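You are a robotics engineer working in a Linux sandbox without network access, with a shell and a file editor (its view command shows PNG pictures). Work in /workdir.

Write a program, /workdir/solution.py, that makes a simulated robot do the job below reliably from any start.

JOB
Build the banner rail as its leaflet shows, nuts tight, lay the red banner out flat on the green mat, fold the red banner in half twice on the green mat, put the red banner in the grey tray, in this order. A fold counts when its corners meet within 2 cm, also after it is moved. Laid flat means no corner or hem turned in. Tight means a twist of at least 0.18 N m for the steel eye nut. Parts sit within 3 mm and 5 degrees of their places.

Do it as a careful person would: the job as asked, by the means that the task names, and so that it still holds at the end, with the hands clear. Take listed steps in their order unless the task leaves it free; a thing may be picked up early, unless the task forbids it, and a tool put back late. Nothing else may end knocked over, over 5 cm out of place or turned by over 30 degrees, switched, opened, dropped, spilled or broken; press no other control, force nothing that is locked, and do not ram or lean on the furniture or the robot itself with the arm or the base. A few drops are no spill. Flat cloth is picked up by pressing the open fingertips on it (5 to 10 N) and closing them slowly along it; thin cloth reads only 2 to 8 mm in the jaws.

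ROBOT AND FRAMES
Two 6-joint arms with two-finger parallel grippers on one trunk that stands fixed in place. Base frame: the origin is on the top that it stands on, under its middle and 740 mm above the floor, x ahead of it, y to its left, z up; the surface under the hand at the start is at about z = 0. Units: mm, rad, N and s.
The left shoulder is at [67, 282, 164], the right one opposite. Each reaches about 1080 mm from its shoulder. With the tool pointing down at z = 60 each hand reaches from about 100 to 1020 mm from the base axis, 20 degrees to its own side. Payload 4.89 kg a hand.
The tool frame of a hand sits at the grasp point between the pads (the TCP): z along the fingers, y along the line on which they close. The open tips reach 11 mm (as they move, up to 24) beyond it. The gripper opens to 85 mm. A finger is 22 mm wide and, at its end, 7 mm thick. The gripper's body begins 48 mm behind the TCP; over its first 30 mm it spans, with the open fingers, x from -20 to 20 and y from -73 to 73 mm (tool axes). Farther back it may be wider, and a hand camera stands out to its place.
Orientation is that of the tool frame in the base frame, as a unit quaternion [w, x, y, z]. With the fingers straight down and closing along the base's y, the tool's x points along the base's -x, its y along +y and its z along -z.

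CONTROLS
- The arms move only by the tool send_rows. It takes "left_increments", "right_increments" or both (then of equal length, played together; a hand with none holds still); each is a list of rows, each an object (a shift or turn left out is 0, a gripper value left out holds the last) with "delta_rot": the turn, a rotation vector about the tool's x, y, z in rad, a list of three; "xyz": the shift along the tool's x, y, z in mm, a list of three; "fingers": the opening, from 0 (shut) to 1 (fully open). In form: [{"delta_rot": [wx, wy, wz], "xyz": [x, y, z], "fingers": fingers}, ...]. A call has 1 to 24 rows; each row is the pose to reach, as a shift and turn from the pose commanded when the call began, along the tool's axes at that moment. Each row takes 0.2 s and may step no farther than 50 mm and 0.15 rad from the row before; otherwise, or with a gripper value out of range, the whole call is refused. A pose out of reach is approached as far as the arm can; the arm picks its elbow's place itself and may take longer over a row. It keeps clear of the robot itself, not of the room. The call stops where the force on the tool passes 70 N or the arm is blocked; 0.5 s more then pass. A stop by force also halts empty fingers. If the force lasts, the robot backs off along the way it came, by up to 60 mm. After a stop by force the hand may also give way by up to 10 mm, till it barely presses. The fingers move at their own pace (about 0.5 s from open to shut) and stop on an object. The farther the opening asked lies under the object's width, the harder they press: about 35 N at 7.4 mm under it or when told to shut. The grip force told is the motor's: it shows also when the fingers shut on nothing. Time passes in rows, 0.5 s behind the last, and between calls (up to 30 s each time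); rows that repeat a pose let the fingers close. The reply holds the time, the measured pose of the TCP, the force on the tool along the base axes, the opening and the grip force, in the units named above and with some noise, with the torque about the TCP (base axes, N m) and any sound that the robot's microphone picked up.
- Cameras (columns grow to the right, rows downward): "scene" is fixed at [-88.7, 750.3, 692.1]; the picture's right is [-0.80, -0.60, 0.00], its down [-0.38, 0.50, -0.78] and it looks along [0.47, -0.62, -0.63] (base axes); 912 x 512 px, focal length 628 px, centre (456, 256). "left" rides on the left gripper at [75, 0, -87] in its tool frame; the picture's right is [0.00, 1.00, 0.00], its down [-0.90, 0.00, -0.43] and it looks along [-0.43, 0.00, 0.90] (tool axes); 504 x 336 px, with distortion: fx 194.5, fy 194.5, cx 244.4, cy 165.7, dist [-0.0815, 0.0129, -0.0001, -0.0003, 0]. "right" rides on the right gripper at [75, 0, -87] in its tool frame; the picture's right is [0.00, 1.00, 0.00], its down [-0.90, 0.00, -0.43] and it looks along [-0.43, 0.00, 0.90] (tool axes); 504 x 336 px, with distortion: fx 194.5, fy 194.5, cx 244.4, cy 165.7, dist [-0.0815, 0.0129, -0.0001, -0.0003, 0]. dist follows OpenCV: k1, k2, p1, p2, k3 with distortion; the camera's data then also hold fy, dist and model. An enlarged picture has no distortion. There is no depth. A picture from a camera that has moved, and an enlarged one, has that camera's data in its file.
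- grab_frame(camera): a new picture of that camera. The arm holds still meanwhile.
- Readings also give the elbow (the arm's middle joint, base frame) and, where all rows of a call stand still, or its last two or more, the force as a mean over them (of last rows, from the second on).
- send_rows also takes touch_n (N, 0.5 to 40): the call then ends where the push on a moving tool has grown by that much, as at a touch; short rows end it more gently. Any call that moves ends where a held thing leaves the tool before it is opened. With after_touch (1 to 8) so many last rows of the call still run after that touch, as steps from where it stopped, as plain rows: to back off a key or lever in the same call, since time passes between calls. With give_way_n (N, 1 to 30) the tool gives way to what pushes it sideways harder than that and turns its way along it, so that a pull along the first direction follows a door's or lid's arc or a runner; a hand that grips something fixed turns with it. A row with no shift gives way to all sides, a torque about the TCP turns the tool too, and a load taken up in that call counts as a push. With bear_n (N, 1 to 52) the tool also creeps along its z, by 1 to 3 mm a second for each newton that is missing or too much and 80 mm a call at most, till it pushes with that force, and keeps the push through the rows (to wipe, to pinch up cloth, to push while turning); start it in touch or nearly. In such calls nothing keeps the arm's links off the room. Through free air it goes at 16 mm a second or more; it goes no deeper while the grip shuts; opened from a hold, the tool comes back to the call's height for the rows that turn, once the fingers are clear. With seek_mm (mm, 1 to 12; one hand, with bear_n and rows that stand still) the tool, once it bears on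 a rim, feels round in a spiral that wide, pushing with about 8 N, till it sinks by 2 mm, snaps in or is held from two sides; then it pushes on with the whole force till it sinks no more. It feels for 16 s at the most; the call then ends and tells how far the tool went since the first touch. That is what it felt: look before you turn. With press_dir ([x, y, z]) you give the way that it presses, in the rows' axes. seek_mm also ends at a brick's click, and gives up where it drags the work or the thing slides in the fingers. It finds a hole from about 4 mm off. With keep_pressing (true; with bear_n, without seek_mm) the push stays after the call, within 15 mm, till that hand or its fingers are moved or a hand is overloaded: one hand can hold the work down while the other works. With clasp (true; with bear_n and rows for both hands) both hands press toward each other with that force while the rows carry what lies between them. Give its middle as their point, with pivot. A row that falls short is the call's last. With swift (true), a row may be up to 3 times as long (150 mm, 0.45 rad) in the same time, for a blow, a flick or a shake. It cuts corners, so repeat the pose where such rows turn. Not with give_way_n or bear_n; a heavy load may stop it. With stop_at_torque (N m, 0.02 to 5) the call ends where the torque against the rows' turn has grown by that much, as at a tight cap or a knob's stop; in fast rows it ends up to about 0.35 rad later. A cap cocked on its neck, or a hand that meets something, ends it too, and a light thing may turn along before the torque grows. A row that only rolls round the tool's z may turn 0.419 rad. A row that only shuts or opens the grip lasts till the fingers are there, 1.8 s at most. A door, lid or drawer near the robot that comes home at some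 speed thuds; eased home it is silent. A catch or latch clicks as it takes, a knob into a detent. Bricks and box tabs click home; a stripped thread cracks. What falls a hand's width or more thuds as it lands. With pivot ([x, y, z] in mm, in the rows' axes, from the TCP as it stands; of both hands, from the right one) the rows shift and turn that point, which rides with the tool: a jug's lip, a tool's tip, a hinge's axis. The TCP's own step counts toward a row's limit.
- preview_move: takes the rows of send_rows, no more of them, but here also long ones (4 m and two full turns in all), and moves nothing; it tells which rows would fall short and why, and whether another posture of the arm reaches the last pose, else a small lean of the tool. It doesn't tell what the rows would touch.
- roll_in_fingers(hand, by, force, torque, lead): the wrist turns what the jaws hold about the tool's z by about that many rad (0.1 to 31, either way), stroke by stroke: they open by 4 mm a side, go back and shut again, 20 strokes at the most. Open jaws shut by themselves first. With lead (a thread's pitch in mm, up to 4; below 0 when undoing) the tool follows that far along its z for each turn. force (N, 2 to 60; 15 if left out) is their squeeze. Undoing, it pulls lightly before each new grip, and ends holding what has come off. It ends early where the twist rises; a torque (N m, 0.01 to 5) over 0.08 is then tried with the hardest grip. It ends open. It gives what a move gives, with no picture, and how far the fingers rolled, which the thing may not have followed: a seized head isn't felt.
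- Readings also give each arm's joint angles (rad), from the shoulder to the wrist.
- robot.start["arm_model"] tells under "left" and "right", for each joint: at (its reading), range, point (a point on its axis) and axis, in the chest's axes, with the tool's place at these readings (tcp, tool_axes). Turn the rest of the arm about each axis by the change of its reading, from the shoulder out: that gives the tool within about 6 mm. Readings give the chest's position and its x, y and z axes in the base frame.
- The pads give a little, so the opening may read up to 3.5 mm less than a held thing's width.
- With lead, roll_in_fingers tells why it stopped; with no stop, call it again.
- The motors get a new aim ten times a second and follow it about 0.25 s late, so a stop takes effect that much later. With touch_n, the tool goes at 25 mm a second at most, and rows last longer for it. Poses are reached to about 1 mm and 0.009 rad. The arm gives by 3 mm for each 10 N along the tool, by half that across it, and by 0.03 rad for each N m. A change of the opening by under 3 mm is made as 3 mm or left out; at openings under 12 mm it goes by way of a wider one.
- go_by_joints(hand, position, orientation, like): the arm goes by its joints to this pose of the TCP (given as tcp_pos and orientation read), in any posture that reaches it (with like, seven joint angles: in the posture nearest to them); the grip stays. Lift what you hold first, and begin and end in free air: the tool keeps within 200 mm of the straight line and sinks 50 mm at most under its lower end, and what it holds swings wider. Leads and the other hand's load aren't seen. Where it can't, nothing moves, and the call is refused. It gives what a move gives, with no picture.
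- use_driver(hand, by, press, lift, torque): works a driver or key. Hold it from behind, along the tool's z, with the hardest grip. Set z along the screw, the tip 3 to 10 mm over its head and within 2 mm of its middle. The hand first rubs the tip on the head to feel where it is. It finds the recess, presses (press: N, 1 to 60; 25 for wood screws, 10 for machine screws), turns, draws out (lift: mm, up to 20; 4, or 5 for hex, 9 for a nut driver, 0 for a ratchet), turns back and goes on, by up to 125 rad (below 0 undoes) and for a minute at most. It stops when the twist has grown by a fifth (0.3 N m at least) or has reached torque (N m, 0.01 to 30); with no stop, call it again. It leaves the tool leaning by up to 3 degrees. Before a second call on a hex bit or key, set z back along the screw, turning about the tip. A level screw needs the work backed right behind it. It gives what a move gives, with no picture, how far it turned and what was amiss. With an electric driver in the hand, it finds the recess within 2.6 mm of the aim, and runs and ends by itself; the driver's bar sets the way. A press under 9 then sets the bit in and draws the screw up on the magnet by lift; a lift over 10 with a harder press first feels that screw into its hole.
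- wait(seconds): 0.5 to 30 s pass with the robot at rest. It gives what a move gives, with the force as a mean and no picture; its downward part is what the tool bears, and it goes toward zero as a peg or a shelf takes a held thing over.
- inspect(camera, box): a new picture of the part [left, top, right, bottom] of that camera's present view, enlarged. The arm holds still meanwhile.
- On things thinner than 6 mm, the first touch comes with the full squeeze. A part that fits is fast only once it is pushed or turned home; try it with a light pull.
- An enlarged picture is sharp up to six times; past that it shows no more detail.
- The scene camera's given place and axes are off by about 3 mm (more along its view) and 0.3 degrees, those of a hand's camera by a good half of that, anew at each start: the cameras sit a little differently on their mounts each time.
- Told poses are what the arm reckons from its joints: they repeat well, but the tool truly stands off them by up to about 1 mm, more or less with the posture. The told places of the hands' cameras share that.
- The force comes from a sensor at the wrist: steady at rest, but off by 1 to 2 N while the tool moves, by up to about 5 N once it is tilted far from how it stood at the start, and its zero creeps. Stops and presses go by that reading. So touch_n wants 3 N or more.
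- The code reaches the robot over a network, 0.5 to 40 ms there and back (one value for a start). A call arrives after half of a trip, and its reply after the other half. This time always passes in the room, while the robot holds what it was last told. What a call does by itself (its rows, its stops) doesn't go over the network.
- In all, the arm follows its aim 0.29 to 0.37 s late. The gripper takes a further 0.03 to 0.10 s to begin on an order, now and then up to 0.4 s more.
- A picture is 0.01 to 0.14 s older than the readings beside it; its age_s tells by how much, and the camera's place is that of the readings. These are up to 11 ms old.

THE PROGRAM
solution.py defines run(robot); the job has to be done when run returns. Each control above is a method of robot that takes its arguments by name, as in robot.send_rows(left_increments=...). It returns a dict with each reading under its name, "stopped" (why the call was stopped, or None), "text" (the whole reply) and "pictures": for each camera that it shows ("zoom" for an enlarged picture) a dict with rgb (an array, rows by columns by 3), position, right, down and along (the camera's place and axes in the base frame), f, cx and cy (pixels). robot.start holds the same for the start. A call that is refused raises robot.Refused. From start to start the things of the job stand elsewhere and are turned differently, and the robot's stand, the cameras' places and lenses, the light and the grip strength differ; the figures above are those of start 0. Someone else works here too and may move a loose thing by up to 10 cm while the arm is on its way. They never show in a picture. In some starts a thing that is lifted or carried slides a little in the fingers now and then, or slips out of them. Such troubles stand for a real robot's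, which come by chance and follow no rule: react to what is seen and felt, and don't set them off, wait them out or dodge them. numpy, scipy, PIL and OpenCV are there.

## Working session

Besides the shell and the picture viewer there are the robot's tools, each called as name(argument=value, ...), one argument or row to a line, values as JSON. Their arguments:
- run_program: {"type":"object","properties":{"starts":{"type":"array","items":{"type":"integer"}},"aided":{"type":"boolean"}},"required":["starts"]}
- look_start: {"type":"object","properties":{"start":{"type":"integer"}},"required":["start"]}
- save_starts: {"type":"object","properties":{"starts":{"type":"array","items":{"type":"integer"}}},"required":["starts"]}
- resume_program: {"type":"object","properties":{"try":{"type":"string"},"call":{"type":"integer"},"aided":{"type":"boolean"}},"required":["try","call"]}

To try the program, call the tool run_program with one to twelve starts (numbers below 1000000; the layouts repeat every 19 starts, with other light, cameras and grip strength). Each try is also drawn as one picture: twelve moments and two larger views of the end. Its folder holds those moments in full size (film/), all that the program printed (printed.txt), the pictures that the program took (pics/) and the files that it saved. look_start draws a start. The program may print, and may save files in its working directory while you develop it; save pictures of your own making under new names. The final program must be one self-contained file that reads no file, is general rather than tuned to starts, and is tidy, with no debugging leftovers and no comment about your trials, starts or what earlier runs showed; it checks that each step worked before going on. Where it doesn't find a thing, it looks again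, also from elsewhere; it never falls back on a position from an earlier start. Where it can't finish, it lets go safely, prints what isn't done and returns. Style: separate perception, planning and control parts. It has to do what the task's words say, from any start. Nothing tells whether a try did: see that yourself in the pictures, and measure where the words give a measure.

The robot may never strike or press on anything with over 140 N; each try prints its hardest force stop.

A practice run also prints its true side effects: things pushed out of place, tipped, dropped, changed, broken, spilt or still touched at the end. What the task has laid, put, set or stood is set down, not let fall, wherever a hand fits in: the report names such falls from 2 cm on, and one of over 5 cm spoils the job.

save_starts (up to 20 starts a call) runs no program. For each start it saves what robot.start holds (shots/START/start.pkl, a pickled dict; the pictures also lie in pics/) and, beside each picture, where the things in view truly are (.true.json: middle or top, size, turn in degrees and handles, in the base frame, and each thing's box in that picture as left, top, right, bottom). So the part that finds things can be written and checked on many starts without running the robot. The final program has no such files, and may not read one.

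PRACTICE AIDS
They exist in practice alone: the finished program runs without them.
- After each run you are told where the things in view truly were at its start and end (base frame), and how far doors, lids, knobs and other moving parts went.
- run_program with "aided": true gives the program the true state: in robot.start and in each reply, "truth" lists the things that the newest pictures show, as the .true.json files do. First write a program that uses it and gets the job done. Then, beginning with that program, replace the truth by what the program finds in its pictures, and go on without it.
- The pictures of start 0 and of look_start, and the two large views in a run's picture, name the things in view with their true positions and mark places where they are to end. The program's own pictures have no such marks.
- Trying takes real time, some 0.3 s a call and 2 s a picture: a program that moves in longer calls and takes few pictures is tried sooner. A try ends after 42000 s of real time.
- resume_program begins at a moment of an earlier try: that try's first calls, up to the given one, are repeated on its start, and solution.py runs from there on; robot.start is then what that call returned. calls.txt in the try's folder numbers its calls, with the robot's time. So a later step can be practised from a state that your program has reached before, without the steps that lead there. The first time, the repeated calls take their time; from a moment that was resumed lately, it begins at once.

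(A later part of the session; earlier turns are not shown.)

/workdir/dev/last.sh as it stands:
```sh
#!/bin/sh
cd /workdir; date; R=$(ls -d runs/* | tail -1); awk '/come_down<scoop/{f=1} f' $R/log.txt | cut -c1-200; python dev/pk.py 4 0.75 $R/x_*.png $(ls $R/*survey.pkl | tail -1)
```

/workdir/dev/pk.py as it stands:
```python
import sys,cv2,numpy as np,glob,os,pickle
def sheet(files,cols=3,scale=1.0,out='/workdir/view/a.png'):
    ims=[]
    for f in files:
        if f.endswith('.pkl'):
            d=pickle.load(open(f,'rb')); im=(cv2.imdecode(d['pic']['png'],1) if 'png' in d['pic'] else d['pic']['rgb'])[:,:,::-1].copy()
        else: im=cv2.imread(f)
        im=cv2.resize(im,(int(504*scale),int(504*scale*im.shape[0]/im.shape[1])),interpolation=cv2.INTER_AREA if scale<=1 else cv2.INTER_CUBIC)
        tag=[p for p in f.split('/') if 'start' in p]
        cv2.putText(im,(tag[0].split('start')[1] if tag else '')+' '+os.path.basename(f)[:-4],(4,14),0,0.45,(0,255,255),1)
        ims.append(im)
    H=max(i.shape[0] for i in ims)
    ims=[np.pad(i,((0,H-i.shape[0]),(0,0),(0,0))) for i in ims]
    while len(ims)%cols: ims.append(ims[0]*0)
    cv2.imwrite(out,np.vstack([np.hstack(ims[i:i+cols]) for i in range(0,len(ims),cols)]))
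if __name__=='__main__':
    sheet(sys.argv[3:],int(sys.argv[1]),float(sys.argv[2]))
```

resume_program(
  try="039_start191",
  call=72,
  aided=true,
)

```text
start 191: the program ran to its end; ended at 178 s after 32 calls; force stops 0; side effects: none; picture: runs/054_start191/film.png
truly, at the start (base frame, mm): black clamp strip middle [274.0, 326.0, 5.0], turned 2.0 degrees; white nylon spacer middle [481.0, 351.0, 5.0], turned 51.0 degrees; white nylon spacer middle [385.0, 391.0, 5.0], turned -67.0 degrees; steel eye nut middle [201.0, 441.0, 8.0], turned -91.0 degrees; steel eye nut middle [267.0, 393.0, 8.0], turned -107.0 degrees; red banner middle [366.0, -69.0, 24.0], its own corners [[283.0, -182.0, 4.0], [388.0, -138.0, 4.0], [530.0, -93.0, 4.0], [363.0, -4.0, 37.0]], 23% lying open; green mat top [372.0, -100.0, 3.0], turned -90.0 degrees; banner rail leaflet middle [648.0, 215.0, 133.0], turned -91.0 degrees; banner rail middle [372.0, 235.0, 29.0], turned 0.0 degrees
truly, at the end (base frame, mm): black clamp strip middle [274.0, 326.0, 5.0], turned 2.0 degrees; white nylon spacer middle [481.0, 351.0, 5.0], turned 51.0 degrees; white nylon spacer middle [385.0, 391.0, 5.0], turned -67.0 degrees; steel eye nut middle [201.0, 441.0, 8.0], turned -91.0 degrees; steel eye nut middle [267.0, 393.0, 8.0], turned -107.0 degrees; red banner middle [405.0, -539.0, 12.0], its own corners [[507.0, -601.0, 13.0], [504.0, -604.0, 5.0], [505.0, -611.0, 6.0], [500.0, -607.0, 8.0]], 24% lying open; green mat top [372.0, -100.0, 3.0], turned -90.0 degrees; grey tray top [387.0, -535.0, 4.0], turned -96.0 degrees; banner rail middle [372.0, 235.0, 29.0], turned 0.0 degrees; grey tray middle [387.0, -535.0, 18.0], turned -96.0 degrees; banner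 rail leaflet middle [648.0, 215.0, 133.0], turned -91.0 degrees
```

```bash
cd /workdir; dev/last.sh
```

```text
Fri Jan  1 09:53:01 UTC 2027
come_down<scoop None
8 136.8 stow<go  l(356.2,-61.5,80.2) F(-0.7,0.6,-0.5) T0.05 j2.27 w85.3 r(352.9,-202.9,108.5) F(-1.1,3.0,-0.1) T0.10 j-0.99 w84.8 
   C v (257,-181,9) (249,-173,4) (246,-174,6) (247,-169,7) open 0.26 top 22.0
9 138.2 stow<go  l(356.8,-78.8,24.6) F(-0.4,1.2,-1.1) T0.05 j2.29 w85.3 r(353.2,-202.8,39.2) F(-1.1,1.3,-0.1) T-0.01 j-0.99 w44.7 
   C v (257,-181,9) (249,-173,4) (246,-174,6) (247,-169,7) open 0.26 top 22.0
10 140.1 press<stow bear_n=7 l(356.1,-81.3,17.8) F(-0.3,2.1,3.5) T-0.02 j2.29 w85.5 
   C v (257,-181,9) (249,-173,4) (246,-174,6) (247,-169,7) open 0.26 top 23.0
sunk (-0.3,-1.2,-4.0)
11 142.6 stow<go  l(335.6,-78.6,28.7) F(0.6,2.1,5.6) T-0.02 j2.32 w41.1 
   C v (260,-182,9) (252,-174,4) (249,-174,6) (251,-170,7) open 0.23 top 36.0
12 144.6 stow<go  r(329.4,-167.5,39.3) F(-0.1,2.4,0.0) T0.13 j-0.91 w44.7 
   C v (259,-181,9) (252,-173,4) (249,-174,6) (251,-169,7) open 0.22 top 36.0
13 147.1 stow<go  r(273.0,-156.6,39.4) F(-1.1,2.2,0.1) T0.05 j-0.89 w44.7 
   C v (246,-169,28) (249,-164,5) (240,-163,14) (243,-159,15) open 0.22 top 36.0
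14 154.2 stow<go  r(280.3,-166.5,30.3) F(-1.4,2.2,0.4) T0.02 j-0.92 w6.0 
   C v (252,-174,24) (247,-164,10) (244,-168,13) (246,-165,14) open 0.22 top 40.0
   = WID6.0
15 155.7 stow<go  l(334.5,-78.4,116.0) F(-0.6,1.1,-1.1) T0.04 j2.33 w55.9 
   C v (252,-174,24) (247,-164,10) (244,-168,13) (246,-165,14) open 0.24 top 41.0
[[-0.81, 0.0, -0.58], [-0.58, 0.0, 0.81], [0.0, 1.0, -0.0]]
16 157.8 stow<go  l(401.7,339.7,280.1) F(0.2,0.4,-0.2) T0.00 j-0.17 w43.9 
   C v (252,-174,24) (247,-164,10) (244,-168,13) (246,-165,14) open 0.24 top 41.0
17 161.4 carry<stow  r(323.0,18.5,294.3) F(-1.3,1.9,-0.4) T0.14 j0.50 w4.4 
   C v (294,20,300) (285,13,286) (281,17,290) (286,19,289) open 0.09 top 301.0
18 165.8 stow<go  r(330.6,-552.9,294.7) F(0.1,0.2,0.1) T-0.10 j-1.96 w4.4 
   C v (327,-582,300) (328,-590,285) (327,-594,290) (325,-589,288) open 0.09 top 301.0
19 170.7 carry<stow  r(486.2,-570.4,42.7) F(-3.3,-0.1,8.5) T0.06 j-1.80 w4.4 
   C v (484,-600,49) (481,-607,33) (481,-611,38) (479,-606,36) open 0.23 top 50.0
20 175.4 stow<go  r(513.3,-572.5,130.8) F(-0.8,0.3,-0.5) T0.03 j-1.79 w38.5 
   C v (507,-601,13) (504,-604,5) (505,-611,6) (500,-607,8) open 0.24 top 40.0
   C off (507,-601,13) (504,-604,5) (505,-611,6) (500,-607,8) open 0.24 top 40.0
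21 177.5 look_over<survey  l(401.7,339.5,279.7) F(0.3,0.2,-0.2) T0.00 j-0.16 w43.9 r(440.0,-533.6,299.9) F(0.2,-0.7,0.3) T-0.01 j-0.63 w44.5 
22   pic 006_survey
   C tray (507,-601,13) (504,-604,5) (505,-611,6) (500,-607,8) open 0.24 top 40.0
   = END/S12
real 543.6143310070038
```

View /workdir/view/a.png

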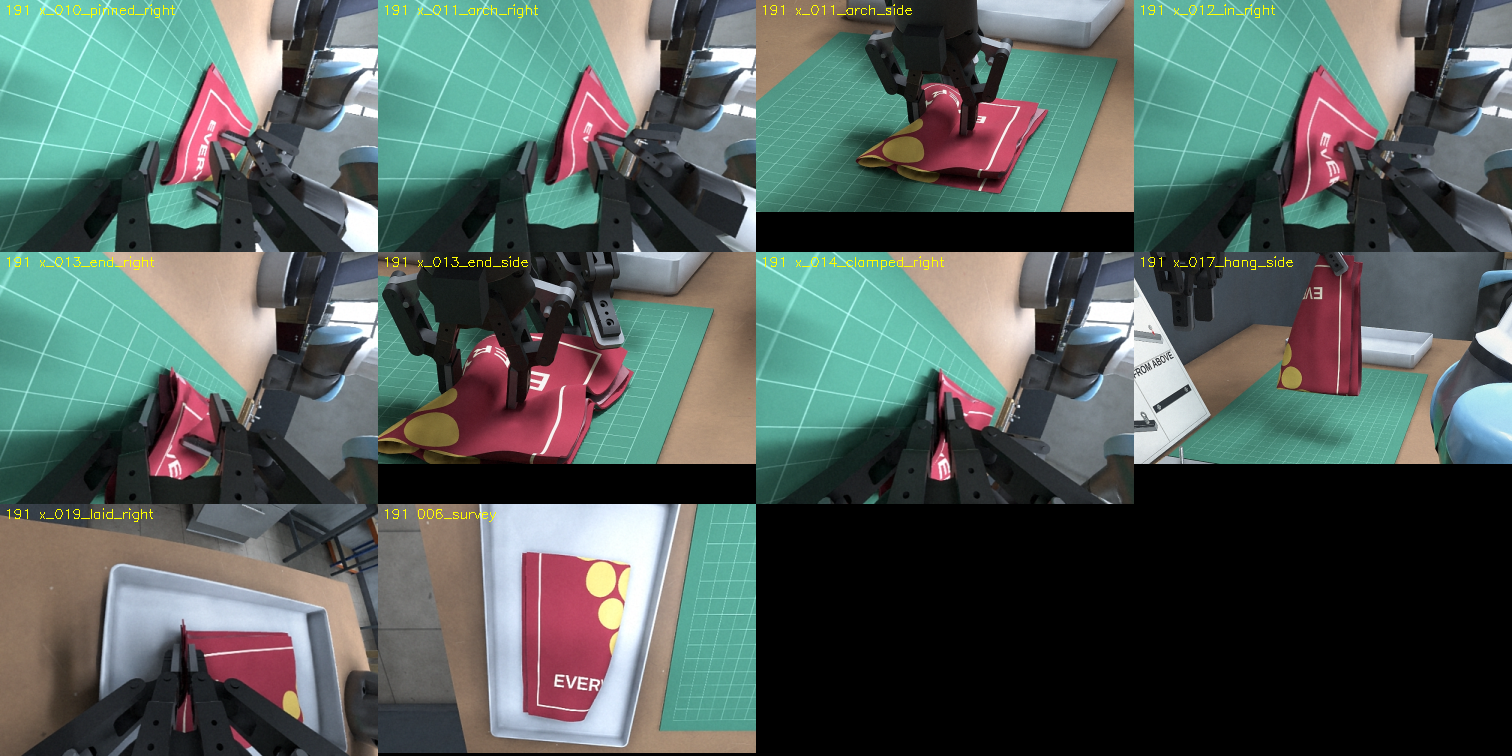

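```bash
cd /workdir && cp dev/g8.py dev/g8_054.py && wc -l src/*.py && cat dev/g8.py && cat dev/build.sh
```

```text
   121 src/10_geometry.py
   232 src/20_vision.py
    98 src/22_shapes.py
   141 src/24_find.py
   227 src/30_banner.py
   119 src/40_grasps.py
   351 src/45_pinches.py
   138 src/50_arms.py
   101 src/52_eyes.py
   420 src/60_rail.py
   569 src/70_cloth.py
    32 src/80_run.py
  2549 total
def setup(robot):
    arms=Arms(robot); eyes=Eyes(arms); scene=Scene()
    view=eyes.whole('right')
    t=[t for t in TRUTH['now'] if t['name']=='green mat'][0]
    scene.mat=mat=Box(t['top'][:2],math.pi/2,MAT_SIZE)
    scene.leaflet=arms.leaflet=find_leaflet(view,mat)
    scene.rail=Box(on_mat(mat,0,335),0,RAIL_SIZE)
    return arms,eyes,scene,Fingers(arms,eyes,scene)
def side(arms,point,tag,radius=150):
    if 'sv' not in TRUTH: TRUTH['sv']=View(arms.robot.grab_frame(camera='scene')['pictures']['scene'],np.zeros(6))
    px=TRUTH['sv'].project(np.array([point+radius*vec(i,j,k) for i in(-1,1) for j in(-1,1) for k in (-.8,.8)]))
    r=arms.robot.inspect(camera='scene',box=[*np.clip(px.min(0),0,None).tolist(),*np.minimum(px.max(0),(911,511)).tolist()])
    cv2.imwrite('x_%03d_%s_side.png'%(CALLN[0],tag),np.asarray(r['pictures']['zoom']['rgb'])[...,::-1])




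def zoom(arms,eyes,hand,point,radius,tag,flip=False):
    v=eyes.spot(hand,point,radius); im=np.asarray(v.rgb)[...,::-1]
    cv2.imwrite('x_%03d_%s.png'%(CALLN[0],tag),im[::-1,::-1] if flip else im)

TH=0.85; YAW=0.95; W=44; INSIDE=13; END=24
def stow(self, sheet):
    fingers, scene, arms, eyes = self.fingers, self.scene, self.arms, self.eyes
    self.find_tray(); log('come_down<scoop', show(scene.leaflet))
    fl,nl,nr,fr=sheet.corners; a=unit(fr-nr); d=across(a); A,D=at_height(a,0),at_height(d,0); L=norm(fr-nr)
    def blade(along,yaw,w=W,gap=0.8,lift=0.,inside=23):
        b=heading(a)-yaw; ax=leaned(tool(b+math.pi/2),b,TH); u=-at_height(direction(b),0)*math.cos(TH)+UP*math.sin(TH)
        return (at_height(nr+a*along+d*inside,MAT_TOP+7*math.sin(TH)+gap)+u*(w/2+lift)-finger_reach(w)*ax[:,2],ax,w)
    lax=leaned(tool(heading(a)+math.pi/2),heading(d),0.3)
    def arch(w,gap=0.):
        ax=leaned(lax,heading(a),1.2/(w+7)); return hovering(Slide("left",fr-a*(77-w/2)+d*92,vec(0,0),ax,w),gap+3.4)
    arms.travel({'right':blade(L-40,YAW,gap=70,inside=-24)[:2],'left':arch(85,60)[:2]},130,opening=85)
    arms.follow([{'right':blade(L-40,YAW,inside=-24),'left':arch(85,5)},{}],step=25)
    fingers.press({"left":[]},7.,9.); shot(arms,'pinned',('right',))
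    p0=arms.aim['left'][0]-arch(85)[0]; log('sunk',f1(p0))
    ws=(85,78,70,61,52,42,42)
    arms.play({'left':[(arch(w1)[0]+p0,arch(w1)[1],w) for w,w1 in zip(ws,ws[1:])]+[(arch(42)[0]+p0,arch(42)[1],42)]*2}); shot(arms,'arch',('right',)); side(arms,at_height(fr-a*50+d*40,20),'arch',90)
    arms.follow([{'right':blade(L-63,YAW,inside=12)}],step=8); shot(arms,'in',('right',))
    arms.follow([{'right':blade(L-78,YAW)},{'right':blade(END,YAW)}],step=8); side(arms,at_height(nr+a*40,20),'end',70); shot(arms,'end',('right',))
    arms.follow([{'right':(*blade(END,YAW,max(w1,5),lift=4)[:2],w)} for w1,w in ((34,W),(24,34),(14,24),(5,14),(5,0),(5,0))]); log('   = WID%.1f'%arms.width('right')); shot(arms,'clamped',('right',))
    arms.follow([{"left":(arms.aim["left"][0]+8*UP,None,56)},{"left":(arms.aim["left"][0]+90*UP,)}],step=30)
    b=heading(a)-YAW; R=turn(-at_height(across(direction(b)),0)*(math.pi/2-TH))
    grip=np.column_stack([R@v for v in (A,D,UP)]).T@arms.aim['right'][1]; log(grip.round(2).tolist())
    def pose(xy,z,way,pitch,roll=0.):
        dd=-at_height(way,0)*math.cos(pitch)-UP*math.sin(pitch); aa=at_height(across(way),0); nn=np.cross(aa,dd)
        return {'right':in_reach('right',at_height(xy,z),turn(nn*roll)@np.column_stack([aa,dd,nn])@grip)}
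    here=fingers.tips('right')[:2]
    arms.travel({'left':fingers.standby('left')},140,opening=44)
    fingers.carry([pose(here+d*run+a*fw,z,-d,pitch) for run,fw,z,pitch in ((10,0,60,1.0),(45,10,130,1.25),(105,25,200,1.45),(170,40,275,1.57))],step=30)
    side(arms,arms.position('right')-130*UP,'hang')
    def over(run,z,pitch): return pose(scene.tray.point(run,-40),z,scene.tray.basis[0],pitch)
    arms.travel(over(-60,275,1.4),275,40,0.145)
    fingers.carry([over(-125,255,1.25),{'rows':2}]+[over(run-125,z,p) for (run,z),p in zip(descent(200,215),(1.25,1.2,1.2,1.2))]+[over(92,22,1.2)],step=25)
    shot(arms,'laid',('right',))
    tips,axes=fingers.tips('right'),arms.aim['right'][1]; out=at_height(scene.tray.basis[0],0)
    arms.follow([{'right':(None,None,16),'rows':2},{'right':(*by_tips(tips+out*14+14*UP,axes),20),'rows':2},{'right':(*by_tips(tips+out*28+45*UP,axes),20)},{'right':(*by_tips(tips+out*28+90*UP,axes),38)}],step=25); logc('off')
Stower.stow=stow
def go(robot):
    arms,eyes,scene,fingers=setup(robot); VERB[0]=1
    sheet=Sheet(fingers.survey(),scene.mat); st=Stower(arms,eyes,scene,fingers)
    st.stow(sheet); cloth=st.survey()
LIMIT[0]=1000
run=guarded(go)
#!/bin/sh
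cd /workdir; extra=""; for n in "$@"; do extra="$extra dev/$n.py"; done
cat src/*.py dev/hooks.py $extra > solution.py && python -c "import ast;ast.parse(open('solution.py').read())"
```

```bash
cd /workdir && cat src/70_cloth.py
```

```text
# ======================================================================================
# Control: handling cloth
# ======================================================================================

SURVEY_HALF = vec(200, 340)
LOOKOUTS = ((400, -480), (250, -100), (480, 100))


class Fingers:
    """Looks at the banner, pinches it up, carries it, lets it go and slides it."""

    def __init__(self, arms, eyes, scene):
        self.arms, self.eyes, self.scene = arms, eyes, scene

    def standby(self, hand):
        return at_height(on_mat(self.scene.mat, 30, SIDE[hand] * 440), 280), tool(ahead_of(self.scene.mat))

    def look_over(self, xy, height=370.0):
        """Takes the right hand high above a place, and the left one out of its way."""
        arms, mat = self.arms, self.scene.mat
        away = xy - ARM_BASE["right"]
        xy = ARM_BASE["right"] + unit(away) * np.clip(norm(away), 290, 750)
        if arms.position("left")[1] < xy[1] + 120 or norm(arms.position("left") - arms.position("right")) < 300:
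            aside = aloft("right", at_height(on_mat(mat, -60, -190), 230), ahead_of(mat))
            arms.travel({"left": self.standby("left"), "right": aside}, 140, opening=44)
        arms.travel({"left": self.standby("left"), "right": (at_height(xy, height), tool(ahead_of(mat)))}, 140, opening=44)

    def survey(self):
        """The banner as the right hand sees it from above."""
        mat = self.scene.mat
        self.look_over(on_mat(mat, -20, 0))
        cloth = find_cloth(self.eyes.area("right", mat.xy, SURVEY_HALF), mat, mat.xy, SURVEY_HALF)
        if cloth and not cloth.cut_off:
            return cloth
        for lookout in (None,) + LOOKOUTS:
            if lookout:
                self.look_over(vec(*lookout))
            cloth = find_cloth(self.eyes.whole("right"), mat, mat.xy, vec(400, 700), 2.5)
            if cloth:
                self.look_over(vec(cloth.centre[0] + 30, min(cloth.centre[1], mat.xy[1] + 120)))
                return find_cloth(self.eyes.area("right", cloth.centre, 290), mat, cloth.centre, 290) or cloth
        raise Failed("the banner is not to be seen")

    def tips(self, hand):
        position, axes = self.arms.aim[hand]
        return position + TIP_REACH * axes[:, 2]

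    def holds(self, hand):
        return self.arms.width(hand) > 0.4

    def carry(self, stages, **options):
        """Follows stages with cloth in the hands that they name."""
        self.arms.follow(stages, **options)
        for hand in HANDS:
            goals = [stage[hand][0] for stage in stages if hand in stage]
            if goals and not self.holds(hand):
                raise Mishap(f"the banner slipped out of the {hand} hand")
            if goals:
                self.arms.expect_at(hand, goals[-1], 15.0)

    def rise(self, hands, height, step=30):
        self.arms.follow([{hand: (self.arms.position(hand) + height * UP,) for hand in hands}], step=step)

    def come_over(self, touches, cloth, thickness):
        """Brings the hands over their spots and sees that the cloth, if one is given, lies where it lay."""
        over = {touch.hand: hovering(touch, 76)[:2] for touch in touches}
        idle = other(touches[0].hand)
        if idle not in over and not 0.4 < self.arms.width(idle) < 16:
            over[idle] = self.standby(idle)
        self.arms.travel(over, 130, opening=max(touches[0].opening, 20))
        if cloth:
            self.expect_unmoved(touches[-1], cloth, 1.5 * thickness)

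    def come_down(self, touches, cloth, thickness):
        self.come_over(touches, cloth, thickness)
        self.arms.follow([{touch.hand: hovering(touch, thickness) for touch in touches}], step=30)

    def expect_unmoved(self, touch, cloth, slack):
        """Compares what a hand sees round its spot with the cloth as it was seen before."""
        near = find_cloth(self.eyes.area(touch.hand, touch.spot, 100), self.scene.mat, touch.spot, 100, 2.0)
        if near:
            depths = cloth.depth(near.plan.xy[near.plan.seen])
            if np.mean(np.where(near.mask[near.plan.seen], depths < -slack, depths > slack)) < 0.06:
                return
        raise Mishap("the banner is no longer where it was seen")

    def press(self, strokes, force, gap):
        """Presses on the cloth, gap below the fingertips, and runs {hand: [(level shift, opening)]} on it."""
        tracks = {}
        for hand, stroke in strokes.items():
            position, axes = self.arms.aim[hand]
            tracks[hand] = [(position, axes, None)] * (3 + math.ceil(gap / 3)) + [
                (position + at_height(shift, 0), axes, opening) for shift, opening in stroke]
        self.arms.play(tracks, bear_n=force)

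    def pinch(self, pinches, cloth, thickness):
        """Pinches the cloth up a little; puts it back and says so if a hand has nothing."""
        self.come_down(pinches, cloth, thickness)
        count = max(3, round(pinches[0].opening / 15))
        strokes = {pinch.hand: [(pinch.inward * share * pinch.drift * pinch.opening / 2, pinch.opening * (1 - share))
                                for share in [*np.arange(1, count + 1) / count, 1]] for pinch in pinches}
        self.press(strokes, 7.0, thickness)
        self.rise(strokes, 25, 13)
        caught = all(map(self.holds, strokes))
        if not caught:
            self.rise(strokes, -20, 20)
            self.unpinch(pinches)
        return caught

    def inner_share(self, pinch, unloaded):
        """How much of the push the inner finger bears, from the force and torque that are felt without it."""
        force, torque = self.arms.force(pinch.hand) - unloaded[0], self.arms.torque(pinch.hand) - unloaded[1]
        moment = -1000 * torque[:2] @ across(pinch.inward) - finger_reach(pinch.opening) * force[:2] @ pinch.inward
        return 0.5 + moment / max(force[2], 1.0) / (pinch.opening + 7)

    def scoop(self, pinch, cloth, force):
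        """The inner finger holds all layers down, while the outer one runs on the mat and shoves their edge up."""
        arms, hand, step = self.arms, pinch.hand, 3.0

        def astride(opening):
            return leaned(pinch.axes, heading(-pinch.inward), min(step / (opening + 7), 0.2))

        self.come_down([pinch], cloth, 22)
        arms.move(hand, None, astride(pinch.opening))
        unloaded = arms.force(hand), arms.torque(hand)
        self.press({hand: []}, force, 22)
        for _ in range(5):
            share = self.inner_share(pinch, unloaded)
            if 0.25 < share < 0.7:
                break
            step += np.clip(2 * (share - 0.5), -0.9, 0.9)
            arms.play({hand: [(arms.aim[hand][0], astride(pinch.opening), None)] * 4}, bear_n=force)
        arms.play({hand: [(arms.aim[hand][0] + at_height(pinch.inward, 0) * (pinch.opening - opening) / 2, astride(opening), opening)
                          for opening in [*np.linspace(pinch.opening, 0, 7)[1:], 0]]}, bear_n=force)
        self.rise([hand], 25, 13)

    def unpinch(self, pinches, extra=0.0):
        """Sets the fingertips down and spreads the ridge between them, the outer one going further by extra."""
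        self.press({pinch.hand: [(-pinch.inward * share * (pinch.drift * pinch.opening / 2 + extra), pinch.opening * share)
                                 for share in (1 / 3, 2 / 3, 1, 1)] for pinch in pinches}, 5.0, 6.0)
        self.rise([pinch.hand for pinch in pinches], 60)

    def draw_off(self, stage):
        """Eases the jaws and takes them off the cloth by way of a stage, which lays the held ridge down."""
        halfway = {hand: ((self.arms.aim[hand][0] + position) / 2, axes) for hand, (position, axes) in stage.items()}
        self.arms.follow([{hand: (None, None, 18) for hand in stage}, halfway,
                          {hand: (*pose, 38) for hand, pose in stage.items()}, {},
                          {hand: (position + 50 * UP,) for hand, (position, _) in stage.items()}], step=25)

    def back_off(self, hand):
        """Eases the jaws and backs them straight off the cloth, which leaves the held ridge standing."""
        tips, axes = self.tips(hand), self.arms.aim[hand][1]
        self.arms.follow([{hand: (*in_reach(hand, tips + rise * UP - back * axes[:, 2], axes), opening), "rows": 2}
                          for rise, back, opening in ((3, 0, 16), (3, 45, 16), (45, 45, 38))])

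    def slide(self, slides, cloth=None):
        """Presses on the banner and moves it over the mat."""
        self.come_down(slides, cloth, 6.0)
        count = int(np.clip(math.ceil(max(norm(slide.shift) for slide in slides) / 12), 2, 18))
        self.press({slide.hand: [(slide.shift * k / count, None) for k in range(1, count + 1)] for slide in slides}, 8.0, 6.0)
        self.rise([slide.hand for slide in slides], 40)

    def wipe(self, wipes, cloth):
        """Runs the shut fingertips just clear of the cloth, which tips over what stands up, and presses at the end."""
        self.come_over(wipes, cloth, 6.0)
        self.arms.follow([{wipe.hand: hovering(wipe._replace(spot=wipe.spot + share * wipe.shift), gap) for wipe in wipes}
                          for share, gap in ((0, 5), (0.24, 4.5), (0.44, 8), (0.76, 7), (1, 4))], step=25)
        self.press({wipe.hand: [] for wipe in wipes}, 8.0, 4.0)
        self.arms.follow([{wipe.hand: (self.arms.position(wipe.hand) + height * UP, None, opening) for wipe in wipes}
                          for height, opening in ((20, 0), (50, 30))])

    def recover(self):
        """After a mishap: lays what is still held on the mat, and draws the hands up and out."""
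        arms, mat = self.arms, self.scene.mat
        holding = [hand for hand in HANDS if 0.4 < arms.width(hand) < 16]
        if holding:
            spread = 130 if len(holding) > 1 else 190
            yaws = {hand: split_yaw(arms.aim[hand][1])[0] for hand in holding}
            lift = {hand: aloft(hand, at_height(self.tips(hand), max(self.tips(hand)[2], 110)), yaws[hand]) for hand in holding}
            over, down = ({hand: aloft(hand, at_height(on_mat(mat, 30, SIDE[hand] * spread), height), yaws[hand])
                           for hand in holding} for height in (110, 22))
            arms.follow([lift, over, down], step=40)
        arms.follow([{hand: (None, None, 44) for hand in HANDS}])
        clear = {}
        for hand in HANDS:
            position = arms.position(hand)
            away = position[:2] - ARM_BASE[hand]
            clear[hand] = (at_height(ARM_BASE[hand] + unit(away) * max(norm(away), 270), max(position[2], 130)),)
        arms.follow([clear])


class Spreader:
    """Opens the banner.

    Hung from one corner it trails the opposite one. Laid by these two it shows a third, which has a
    long hem in common with the first; laid by that hem it opens. What is left is slid out.
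    """

    def __init__(self, arms, eyes, scene, fingers):
        self.arms, self.eyes, self.scene, self.fingers = arms, eyes, scene, fingers
        self.misses, self.hem_lays, self.held_side = 0, 0, 0.0
        self.pulled_side = self.bunch = None
        self.tried = []  # what was done to the open banner since it was last laid

    def improve(self, sheet):
        """Takes one step toward a flat banner."""
        if not (sheet.is_open() and self.smooth(sheet) or self.by_hem(sheet)):
            self.by_corners(sheet.cloth)

    def smooth(self, sheet):
        """Wipes the tips down, then pulls out slack and opens corners by turns; tells whether there is hope in it."""
        tried, index = self.tried, int(np.argmax(sheet.gaps))
        if "wipe" not in tried:
            for count, wipes in enumerate(corner_wipes(sheet, self.scene)):
                self.fingers.wipe(wipes, None if count else sheet.cloth)
            tried.append("wipe")
            return True
        if not sheet.lies_on(self.scene.mat, 8):
            slides = placing_slides(sheet, self.scene) if tried.count("place") < 3 else None
            if slides:
                tried.append("place")
                self.fingers.slide(slides, sheet.cloth)
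            return bool(slides)
        wide = sheet.gaps[index] > 2.4 * EAR_GAP
        if sheet.gaps[index] >= EAR_GAP and (tried[-1] == "stretch" or wide and tried[-1] != "scrape"):
            moves = scrape_slides(sheet, index, self.scene) if tried.count("scrape") < 2 else None
            if moves:
                tried.append("scrape")
                self.fingers.slide(moves[0], sheet.cloth)
                self.fingers.slide(moves[1])
                return True
            if wide:
                return False
        self.pulled_side, slides = stretch_slides(sheet, self.scene, self.pulled_side)
        if not slides or tried.count("stretch") >= 4:
            return False
        tried.append("stretch")
        self.fingers.slide(slides, sheet.cloth)
        return True

    def pinch(self, pinches, cloth, thickness):
        caught = self.fingers.pinch(pinches, cloth, thickness)
        self.misses = 0 if caught else self.misses + 1
        if not caught:
            raise Mishap("the fingers did not get the banner")

    def by_hem(self, sheet):
        """Lays the banner by the ends of a long hem; tells whether it had one worth taking."""
        cloth = sheet.cloth
        if self.misses > 1 or self.hem_lays >= (3 if cloth.area > 0.85 * BANNER_SIZE.prod() else 1):
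            return False
        for a, b, side in sorted(long_hems(cloth, self.scene.mat), key=lambda hem: (2 * self.held_side + 1) * hem[2]):
            pinches = [leg_pinch(hand, cloth, tip, [leg_toward(tip, partner.xy, 0.9)], self.scene, 6 * self.misses)
                       for hand, tip, partner in (("left", a, b), ("right", b, a))]
            if all(pinches) and (side != self.held_side or cloth.area > 0.9 * BANNER_SIZE.prod()):
                self.pinch(pinches, cloth, 7)
                self.hem_lays += 1
                self.lay_by_hem(pinches, side)
                return True
        return False

    def by_corners(self, cloth):
        """Hangs the banner from its likeliest corner, lays it by a diagonal and, if it can, goes on to a hem."""
        first, front = self.take_first_corner(cloth)
        self.hem_lays, self.held_side, self.bunch, self.tried = 0, 0.0, None, []
        self.draw_out(first, cloth.centre)
        second = self.take_opposite_corner()
        if second is None:
            self.bunch = self.fingers.tips("right")[:2]
            return self.let_go_of(first)
        self.lay([second, first], 1, 215, (-150, 120), 440, 0)
        self.fingers.unpinch([second], 20)
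        third = self.take_next_corner(first, front)
        if third is None:
            return self.fingers.unpinch([first], 20)
        self.lay_by_hem([third, first], -1)

    def take_first_corner(self, cloth):
        """Returns the right hand's pinch and the face that it holds."""
        options = corner_pinches(cloth, self.scene, self.bunch)[:2]
        if self.misses >= len(options):
            options += filter(lambda option: option[0], [(heap_pinch("right", cloth, self.scene), None)])
< truncated lines 284-291 >
...nner that lies beyond the right one's reach; it is then laid on the mat."""
        pinch = heap_pinch("left", cloth, self.scene)
        if pinch is None:
            raise Failed("the banner lies out of reach")
        self.pinch([pinch], cloth, 14)
        raise Mishap("the banner lay beyond the right hand's reach")

    def draw_out(self, pinch, middle):
        """Lifts the banner until it hangs free, and draws it along the mat as it comes down."""
        mat = self.scene.mat
        change, top = pinch.turn_to_partner(mat), on_mat(mat, 0, 220)
        stages = [{"right": aloft("right", at_height(xy, height), pinch.yaw - change * share)}
                  for xy, height, share in ((middle, 200, 2 / 3), ((middle + top) / 2, 400, 1 / 3), (top, 490, 0))]
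        self.fingers.carry(stages[:2] + [{**stages[2], "rows": 5}, {"rows": 3}], step=60, swing=0.3)
        self.fingers.carry([{"right": aloft("right", at_height(on_mat(mat, 0, left), height), pinch.yaw)}
                            for left, height in ((195, 470), (-30, 270), (-240, 75))], step=45)

    def let_go_of(self, pinch):
        self.arms.follow([{"right": aloft("right", at_height(self.fingers.tips("right"), 18), pinch.yaw)},
                          {"right": (None, None, 44), "rows": 2}], step=30)

    def look_from_left(self, middle, half):
        mat = self.scene.mat
        self.arms.travel({"left": (at_height(on_mat(mat, -25, 120), 310), tool(ahead_of(mat)))}, 200, opening=44)
        if not self.fingers.holds("right"):
            raise Mishap("the banner slipped out of the right hand")
        return find_cloth(self.eyes.area("left", middle, half), mat, middle, half)

    def take_opposite_corner(self):
        """Pinches the trailing end with the left hand."""
        held = self.fingers.tips("right")
        for attempt in range(3):
            cloth = self.look_from_left(on_mat(self.scene.mat, 0, 110), vec(170, 230))
            tips = [tip for tip in (cloth.tips() if cloth else []) if norm(tip.xy - held[:2]) > 270]
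            if not tips:
                return None
            tip = max(tips, key=lambda tip: norm(tip.xy - held[:2]) + 12 * cornerness(tip))
            toward = unit(held[:2] - tip.xy)
            legs = sorted(tip.legs, key=lambda leg: -min(leg.length, 80) - 20 * leg.along @ toward)
            pinch = leg_pinch("left", cloth, tip, legs, self.scene, 6 * attempt)
            if pinch and self.fingers.pinch([pinch], cloth, 9):
                pinch.pull_along(toward)
                return pinch
        return None

    def take_next_corner(self, first, front):
        """Pinches, with the left hand, a corner on top that has a long hem in common with the right hand's."""
        mat, held = self.scene.mat, self.fingers.tips("right")[:2]
        for attempt in range(2):
            cloth = self.look_from_left(on_mat(mat, -10, 40), vec(190, 260))
            tips = [tip for tip in (cloth.tips() if cloth else []) if 330 < norm(tip.xy - held) < 445
                    and (held - tip.xy) @ direction(ahead_of(mat)) > 100 and leg_toward(tip, held, 0.85)]
            tip = max(tips, key=cornerness, default=None)
            if tip is None or cornerness(tip) < 0 or tip.front != front:
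                return None
            pinch = leg_pinch("left", cloth, tip, [leg_toward(tip, held, 0.85)], self.scene, 6 * attempt)
            if pinch and self.fingers.pinch([pinch], cloth, 7):
                first.slant = math.pi / 2 * round(first.slant / (math.pi / 2) + 0.5)
                return pinch
        return None

    def lay_by_hem(self, pinches, side):
        self.held_side, self.tried = side, []
        self.lay(pinches, side, 250, (-165, 140) if side > 0 else (185, -108), 375, 45)
        self.fingers.unpinch(pinches, 20)

    def abreast(self, pinches, ahead, left, gap, height):
        """A stage with both hands side by side over the mat."""
        spots = {hand: on_mat(self.scene.mat, ahead, left + SIDE[hand] * gap / 2) for hand in HANDS}
        return {pinch.hand: aloft(pinch.hand, at_height(spots[pinch.hand], height), pinch.yaw) for pinch in pinches}

    def tauten(self, stage_for, gap, longest):
        """Widens the gap between the hands until the cloth pulls; returns the gap."""
        arms, way = self.arms, at_height(self.scene.mat.basis[0], 0)
        slack = arms.force("right") - arms.force("left")
        while gap < longest:
            pull = (arms.force("right") - arms.force("left") - slack) @ way / 2
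            if pull > 0.9:
                return gap - min(10.0, 2 * pull)
            gap = min(longest, gap + (20 if pull < 0.4 else 10))
            self.fingers.carry([stage_for(gap), {}, {}])
        return gap

    def lay(self, pinches, way, depth, course, longest, left):
        """Lifts the banner by two pinches until it hangs by depth, and draws it over the mat as it comes down."""
        mat, (start, end) = self.scene.mat, course
        tips = {hand: self.fingers.tips(hand) for hand in HANDS}
        gap = min(longest, norm(tips["left"] - tips["right"]))
        changes = {pinch.hand: pinch.turn_to_partner(mat) for pinch in pinches}
        stages = []
        for share, height in ((0.3, 0.5 * depth), (0.65, 0.9 * depth), (1.0, depth + 45)):
            stages.append({})
            for pinch in pinches:
                goal = on_mat(mat, start, left + SIDE[pinch.hand] * gap / 2)
                xy = goal + (1 - share) * (tips[pinch.hand][:2] - goal)
                yaw = pinch.yaw - (1 - share) * changes[pinch.hand]
                stages[-1][pinch.hand] = aloft(pinch.hand, at_height(xy, height), yaw)
        self.fingers.carry(stages + [{"rows": 3}], step=45)
        gap = self.tauten(lambda gap: self.abreast(pinches, start, left, gap, depth + 45), gap, longest)
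        stages = [self.abreast(pinches, start + way * ahead, left, gap - 8 * (height < 50), height)
                  for ahead, height in descent(depth, abs(end - start))]
        last = {"rows": 2}
        for pinch in pinches:
            spot = on_mat(mat, end, left + SIDE[pinch.hand] * (gap / 2 - 20))
            axes = stance(pinch.hand, [spot, spot - pinch.inward * 42], pinch.yaw, pinch.opening, self.scene)
            axes = aloft(pinch.hand, at_height(spot, 0), pinch.yaw)[1] if axes is None else axes
            last[pinch.hand] = by_tips(at_height(spot, MAT_TOP + 7 + 11 * abs(axes[2, 0])), axes)
        self.fingers.carry(stages + [last], step=42)


class Folder:
    """Hangs the banner by its middle and lays it down halved, then turns its far half over onto the near one."""

    def __init__(self, arms, eyes, scene, fingers):
        self.arms, self.eyes, self.scene, self.fingers = arms, eyes, scene, fingers

    def fold(self, sheet):
        """Tells whether the flat banner was in reach."""
        pinches = fold_pinches(sheet, self.scene)
        if pinches:
            self.first_fold(sheet, pinches)
            self.second_fold(self.find_flap())
        return bool(pinches)

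    def held_at(self, pinches, middle, height, tilt):
        """A stage with the held line across the mat and the hands leaning to the left by tilt."""
        mat, line, stage = self.scene.mat, pinches[0].spot - pinches[1].spot, {}
        for pinch in pinches:
            spot = middle + direction(ahead_of(mat)) * SIDE[pinch.hand] * norm(line) / 2
            axes = leaned(turn(UP * wrap(ahead_of(mat) - heading(line))) @ pinch.axes, mat.angle, tilt)
            stage[pinch.hand] = in_reach(pinch.hand, at_height(spot, height), axes)
        return stage

    def first_fold(self, sheet, pinches):
        """Ends with the fold between the arms, and its far end still in the left hand.

        The weave makes hanging cloth lean to one side of its face, so it is drawn along a little aslant.
        """
        mat, fingers = self.scene.mat, self.fingers
        if not fingers.pinch(pinches, sheet.cloth, 6):
            raise Mishap("the fingers did not get the banner")
        slant, left = (1 if sheet.front else -1), np.clip(mat.local(vec(mat.xy[0], 20))[0], 30, 220)
        start, end = on_mat(mat, -30 * slant, left - 275), on_mat(mat, 20 * slant, left)
        fingers.carry([{pinch.hand: (self.arms.aim[pinch.hand][0] + 100 * UP,) for pinch in pinches},
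                       self.held_at(pinches, start, HALF_HANG + 24, 0.3)], step=30)
        stages = [self.held_at(pinches, start + unit(end - start) * ahead, height, tilt)
                  for (ahead, height), tilt in zip(descent(HALF_HANG, norm(end - start)), (0.35, 0.35, 0.35, 0.6))]
        fingers.carry(stages + [self.held_at(pinches, end, 12, 0.6)], step=30)
        fingers.draw_off({"right": self.held_at(pinches, end + 35 * mat.basis[0], 28, 0.6)["right"]})

    def find_flap(self):
        """Looks at the halved banner and sees that its loose hems lie on one another."""
        mat, held = self.scene.mat, self.fingers.tips("left")
        middle = held[:2] - 128 * direction(ahead_of(mat)) - 100 * mat.basis[0]
        self.arms.travel({"right": aloft("right", at_height(middle - 70 * mat.basis[0], 270), ahead_of(mat))}, 140, opening=85)
        cloth = find_cloth(self.eyes.area("right", middle, vec(185, 160)), mat, middle, vec(185, 160))
        sheet = cloth and Sheet(cloth, mat)
        flap = sheet and Flap(sheet.corners[3], sheet.corners[2], held)
        if not (flap and sheet.has_even_hems() and norm(flap.places["left"] - (HALF_HANG, FOLD_INSET)) < 20):
            raise Mishap("the first fold is not even")
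        return flap

    def second_fold(self, flap):
        """Ends with all four corners at the near right, and the first fold at the left."""
        arms, fingers = self.arms, self.fingers
        position, axes = flap.clamping()
        arms.travel({"right": (position - 80 * axes[:, 2], axes)}, 140, opening=85)
        fingers.carry(flap.raising(), step=30)
        self.clamp(position)
        stages = flap.turning()
        fingers.carry(stages[:3], step=25)
        fingers.carry(stages[3:], step=25)
        position, axes = arms.aim["right"]
        fingers.draw_off({"right": (position + 32 * flap.inward + 25 * UP, axes)})
        fingers.back_off("left")

    def clamp(self, position):
        self.arms.follow([{"right": (position,)}] + [{"right": (None, None, opening)} for opening in (65, 45, 28, 12, 0, 0)], step=25)
        if self.arms.width("right") < 1.7:
            self.fingers.back_off("right")
            raise Mishap("the right hand did not get both layers")


class Stower:
    """Hangs the folded banner by its first fold and lays it down along the tray."""

    GRIP, FORCE = (54, 45), 12.0

    def __init__(self, arms, eyes, scene, fingers):
        self.arms, self.eyes, self.scene, self.fingers = arms, eyes, scene, fingers

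    def find_tray(self):
        scene = self.scene
        for guess in [scene.tray or beside(scene.mat)] + [Box(xy, ahead_of(scene.mat), TRAY_SIZE) for xy in LOOKOUTS]:
            self.fingers.look_over(guess.xy + (40, 0), 340)
            scene.tray = find_tray(self.eyes.whole("right"), guess, vec(240, 200))
            if scene.tray:
                return
        raise Failed("the grey tray was not found")

    def stow(self, sheet):
        """Tells whether the folded banner was in reach."""
        fingers, scene = self.fingers, self.scene
        self.find_tray()
        pinch = edge_pinch(sheet, scene, *self.GRIP)
        if pinch is None:
            return False
        fingers.scoop(pinch, sheet.cloth, self.FORCE)
        if not fingers.holds("right"):
            raise Mishap("the fingers did not get the folded banner")
        here, side = fingers.tips("right")[:2], (sheet.cloth.centre - pinch.spot) @ across(pinch.inward)

        def over_tray(along, height, tilt):
            yaw = pinch.yaw + wrap(heading(-scene.tray.basis[0]) - heading(pinch.inward))
            return {"right": in_reach("right", at_height(scene.tray.point(along, side), height),
                                      leaned(tool(yaw), scene.tray.angle, tilt))}

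        fingers.carry([{"right": aloft("right", at_height(here + pinch.inward * run, height), pinch.yaw)}
                       for run, height in ((25, 90), (85, 170), (170, 260))], step=30)
        self.arms.travel(over_tray(-60, 260, 0.1), 260, 40, 0.145)
        scene.tray = find_tray(self.eyes.whole("right"), scene.tray, 120) or scene.tray
        depth = BANNER_SIZE[0] / 2 - pinch.opening + 20
        fingers.carry([over_tray(-135, 250, 0.3), {"rows": 2}]
                      + [over_tray(run - 135, height, 0.35) for run, height in descent(depth, 230)] + [over_tray(95, 18, 0.35)], step=25)
        fingers.draw_off(over_tray(115, 40, 0.35))
        return True

    def survey(self):
        """The banner in the tray, or None if it is not seen there."""
        tray = self.scene.tray
        self.fingers.look_over(tray.xy + (50, 0), 300)
        view = self.eyes.area("right", tray.xy, 200)
        tray = self.scene.tray = find_tray(view, tray, 60) or tray
        cloth = find_cloth(view, Box(tray.xy, tray.angle, TRAY_SIZE - 24), tray.xy, 200, z=TRAY_FLOOR + 5)
        return cloth if cloth and not cloth.cut_off else None


class BannerJob:
    """Looks at the banner again and again, and does what its state calls for."""

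    LEFT_TO_DO = ("laying the banner flat", "folding it", "putting it in the tray")

    def __init__(self, arms, eyes, scene):
        self.scene, self.fingers = scene, Fingers(arms, eyes, scene)
        self.spreader = Spreader(arms, eyes, scene, self.fingers)
        self.folder = Folder(arms, eyes, scene, self.fingers)
        self.stower = Stower(arms, eyes, scene, self.fingers)
        self.stage = 0  # seen so far, in this order: 1 flat, 2 quartered

    def do(self):
        for _ in range(45):
            try:
                if self.step():
                    return
            except Mishap as mishap:
                print("trying again:", mishap)
                self.fingers.recover()
        raise Failed(self.LEFT_TO_DO[self.stage] + " did not succeed")

    def step(self):
        """Tells whether the banner lies folded in the tray afterwards."""
        mat = self.scene.mat
        sheet = Sheet(self.fingers.survey(), mat)
        if sheet.is_quartered() and (self.stage == 2 or self.stage == 1 and sheet.lies_on(mat, 20)):
            self.stage = 2
            if self.stower.stow(sheet):
                return self.is_stowed()
        elif sheet.is_flat() and sheet.lies_on(mat, 8) and self.spreader.tried:
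            self.stage = 1
            if self.folder.fold(sheet):
                return False
        self.stage = 0
        self.spreader.improve(sheet)
        return False

    def is_stowed(self):
        cloth = self.stower.survey()
        sheet = cloth and Sheet(cloth, self.scene.tray)
        return bool(sheet) and sheet.is_quartered() and sheet.lies_on(self.scene.tray, 0)
```

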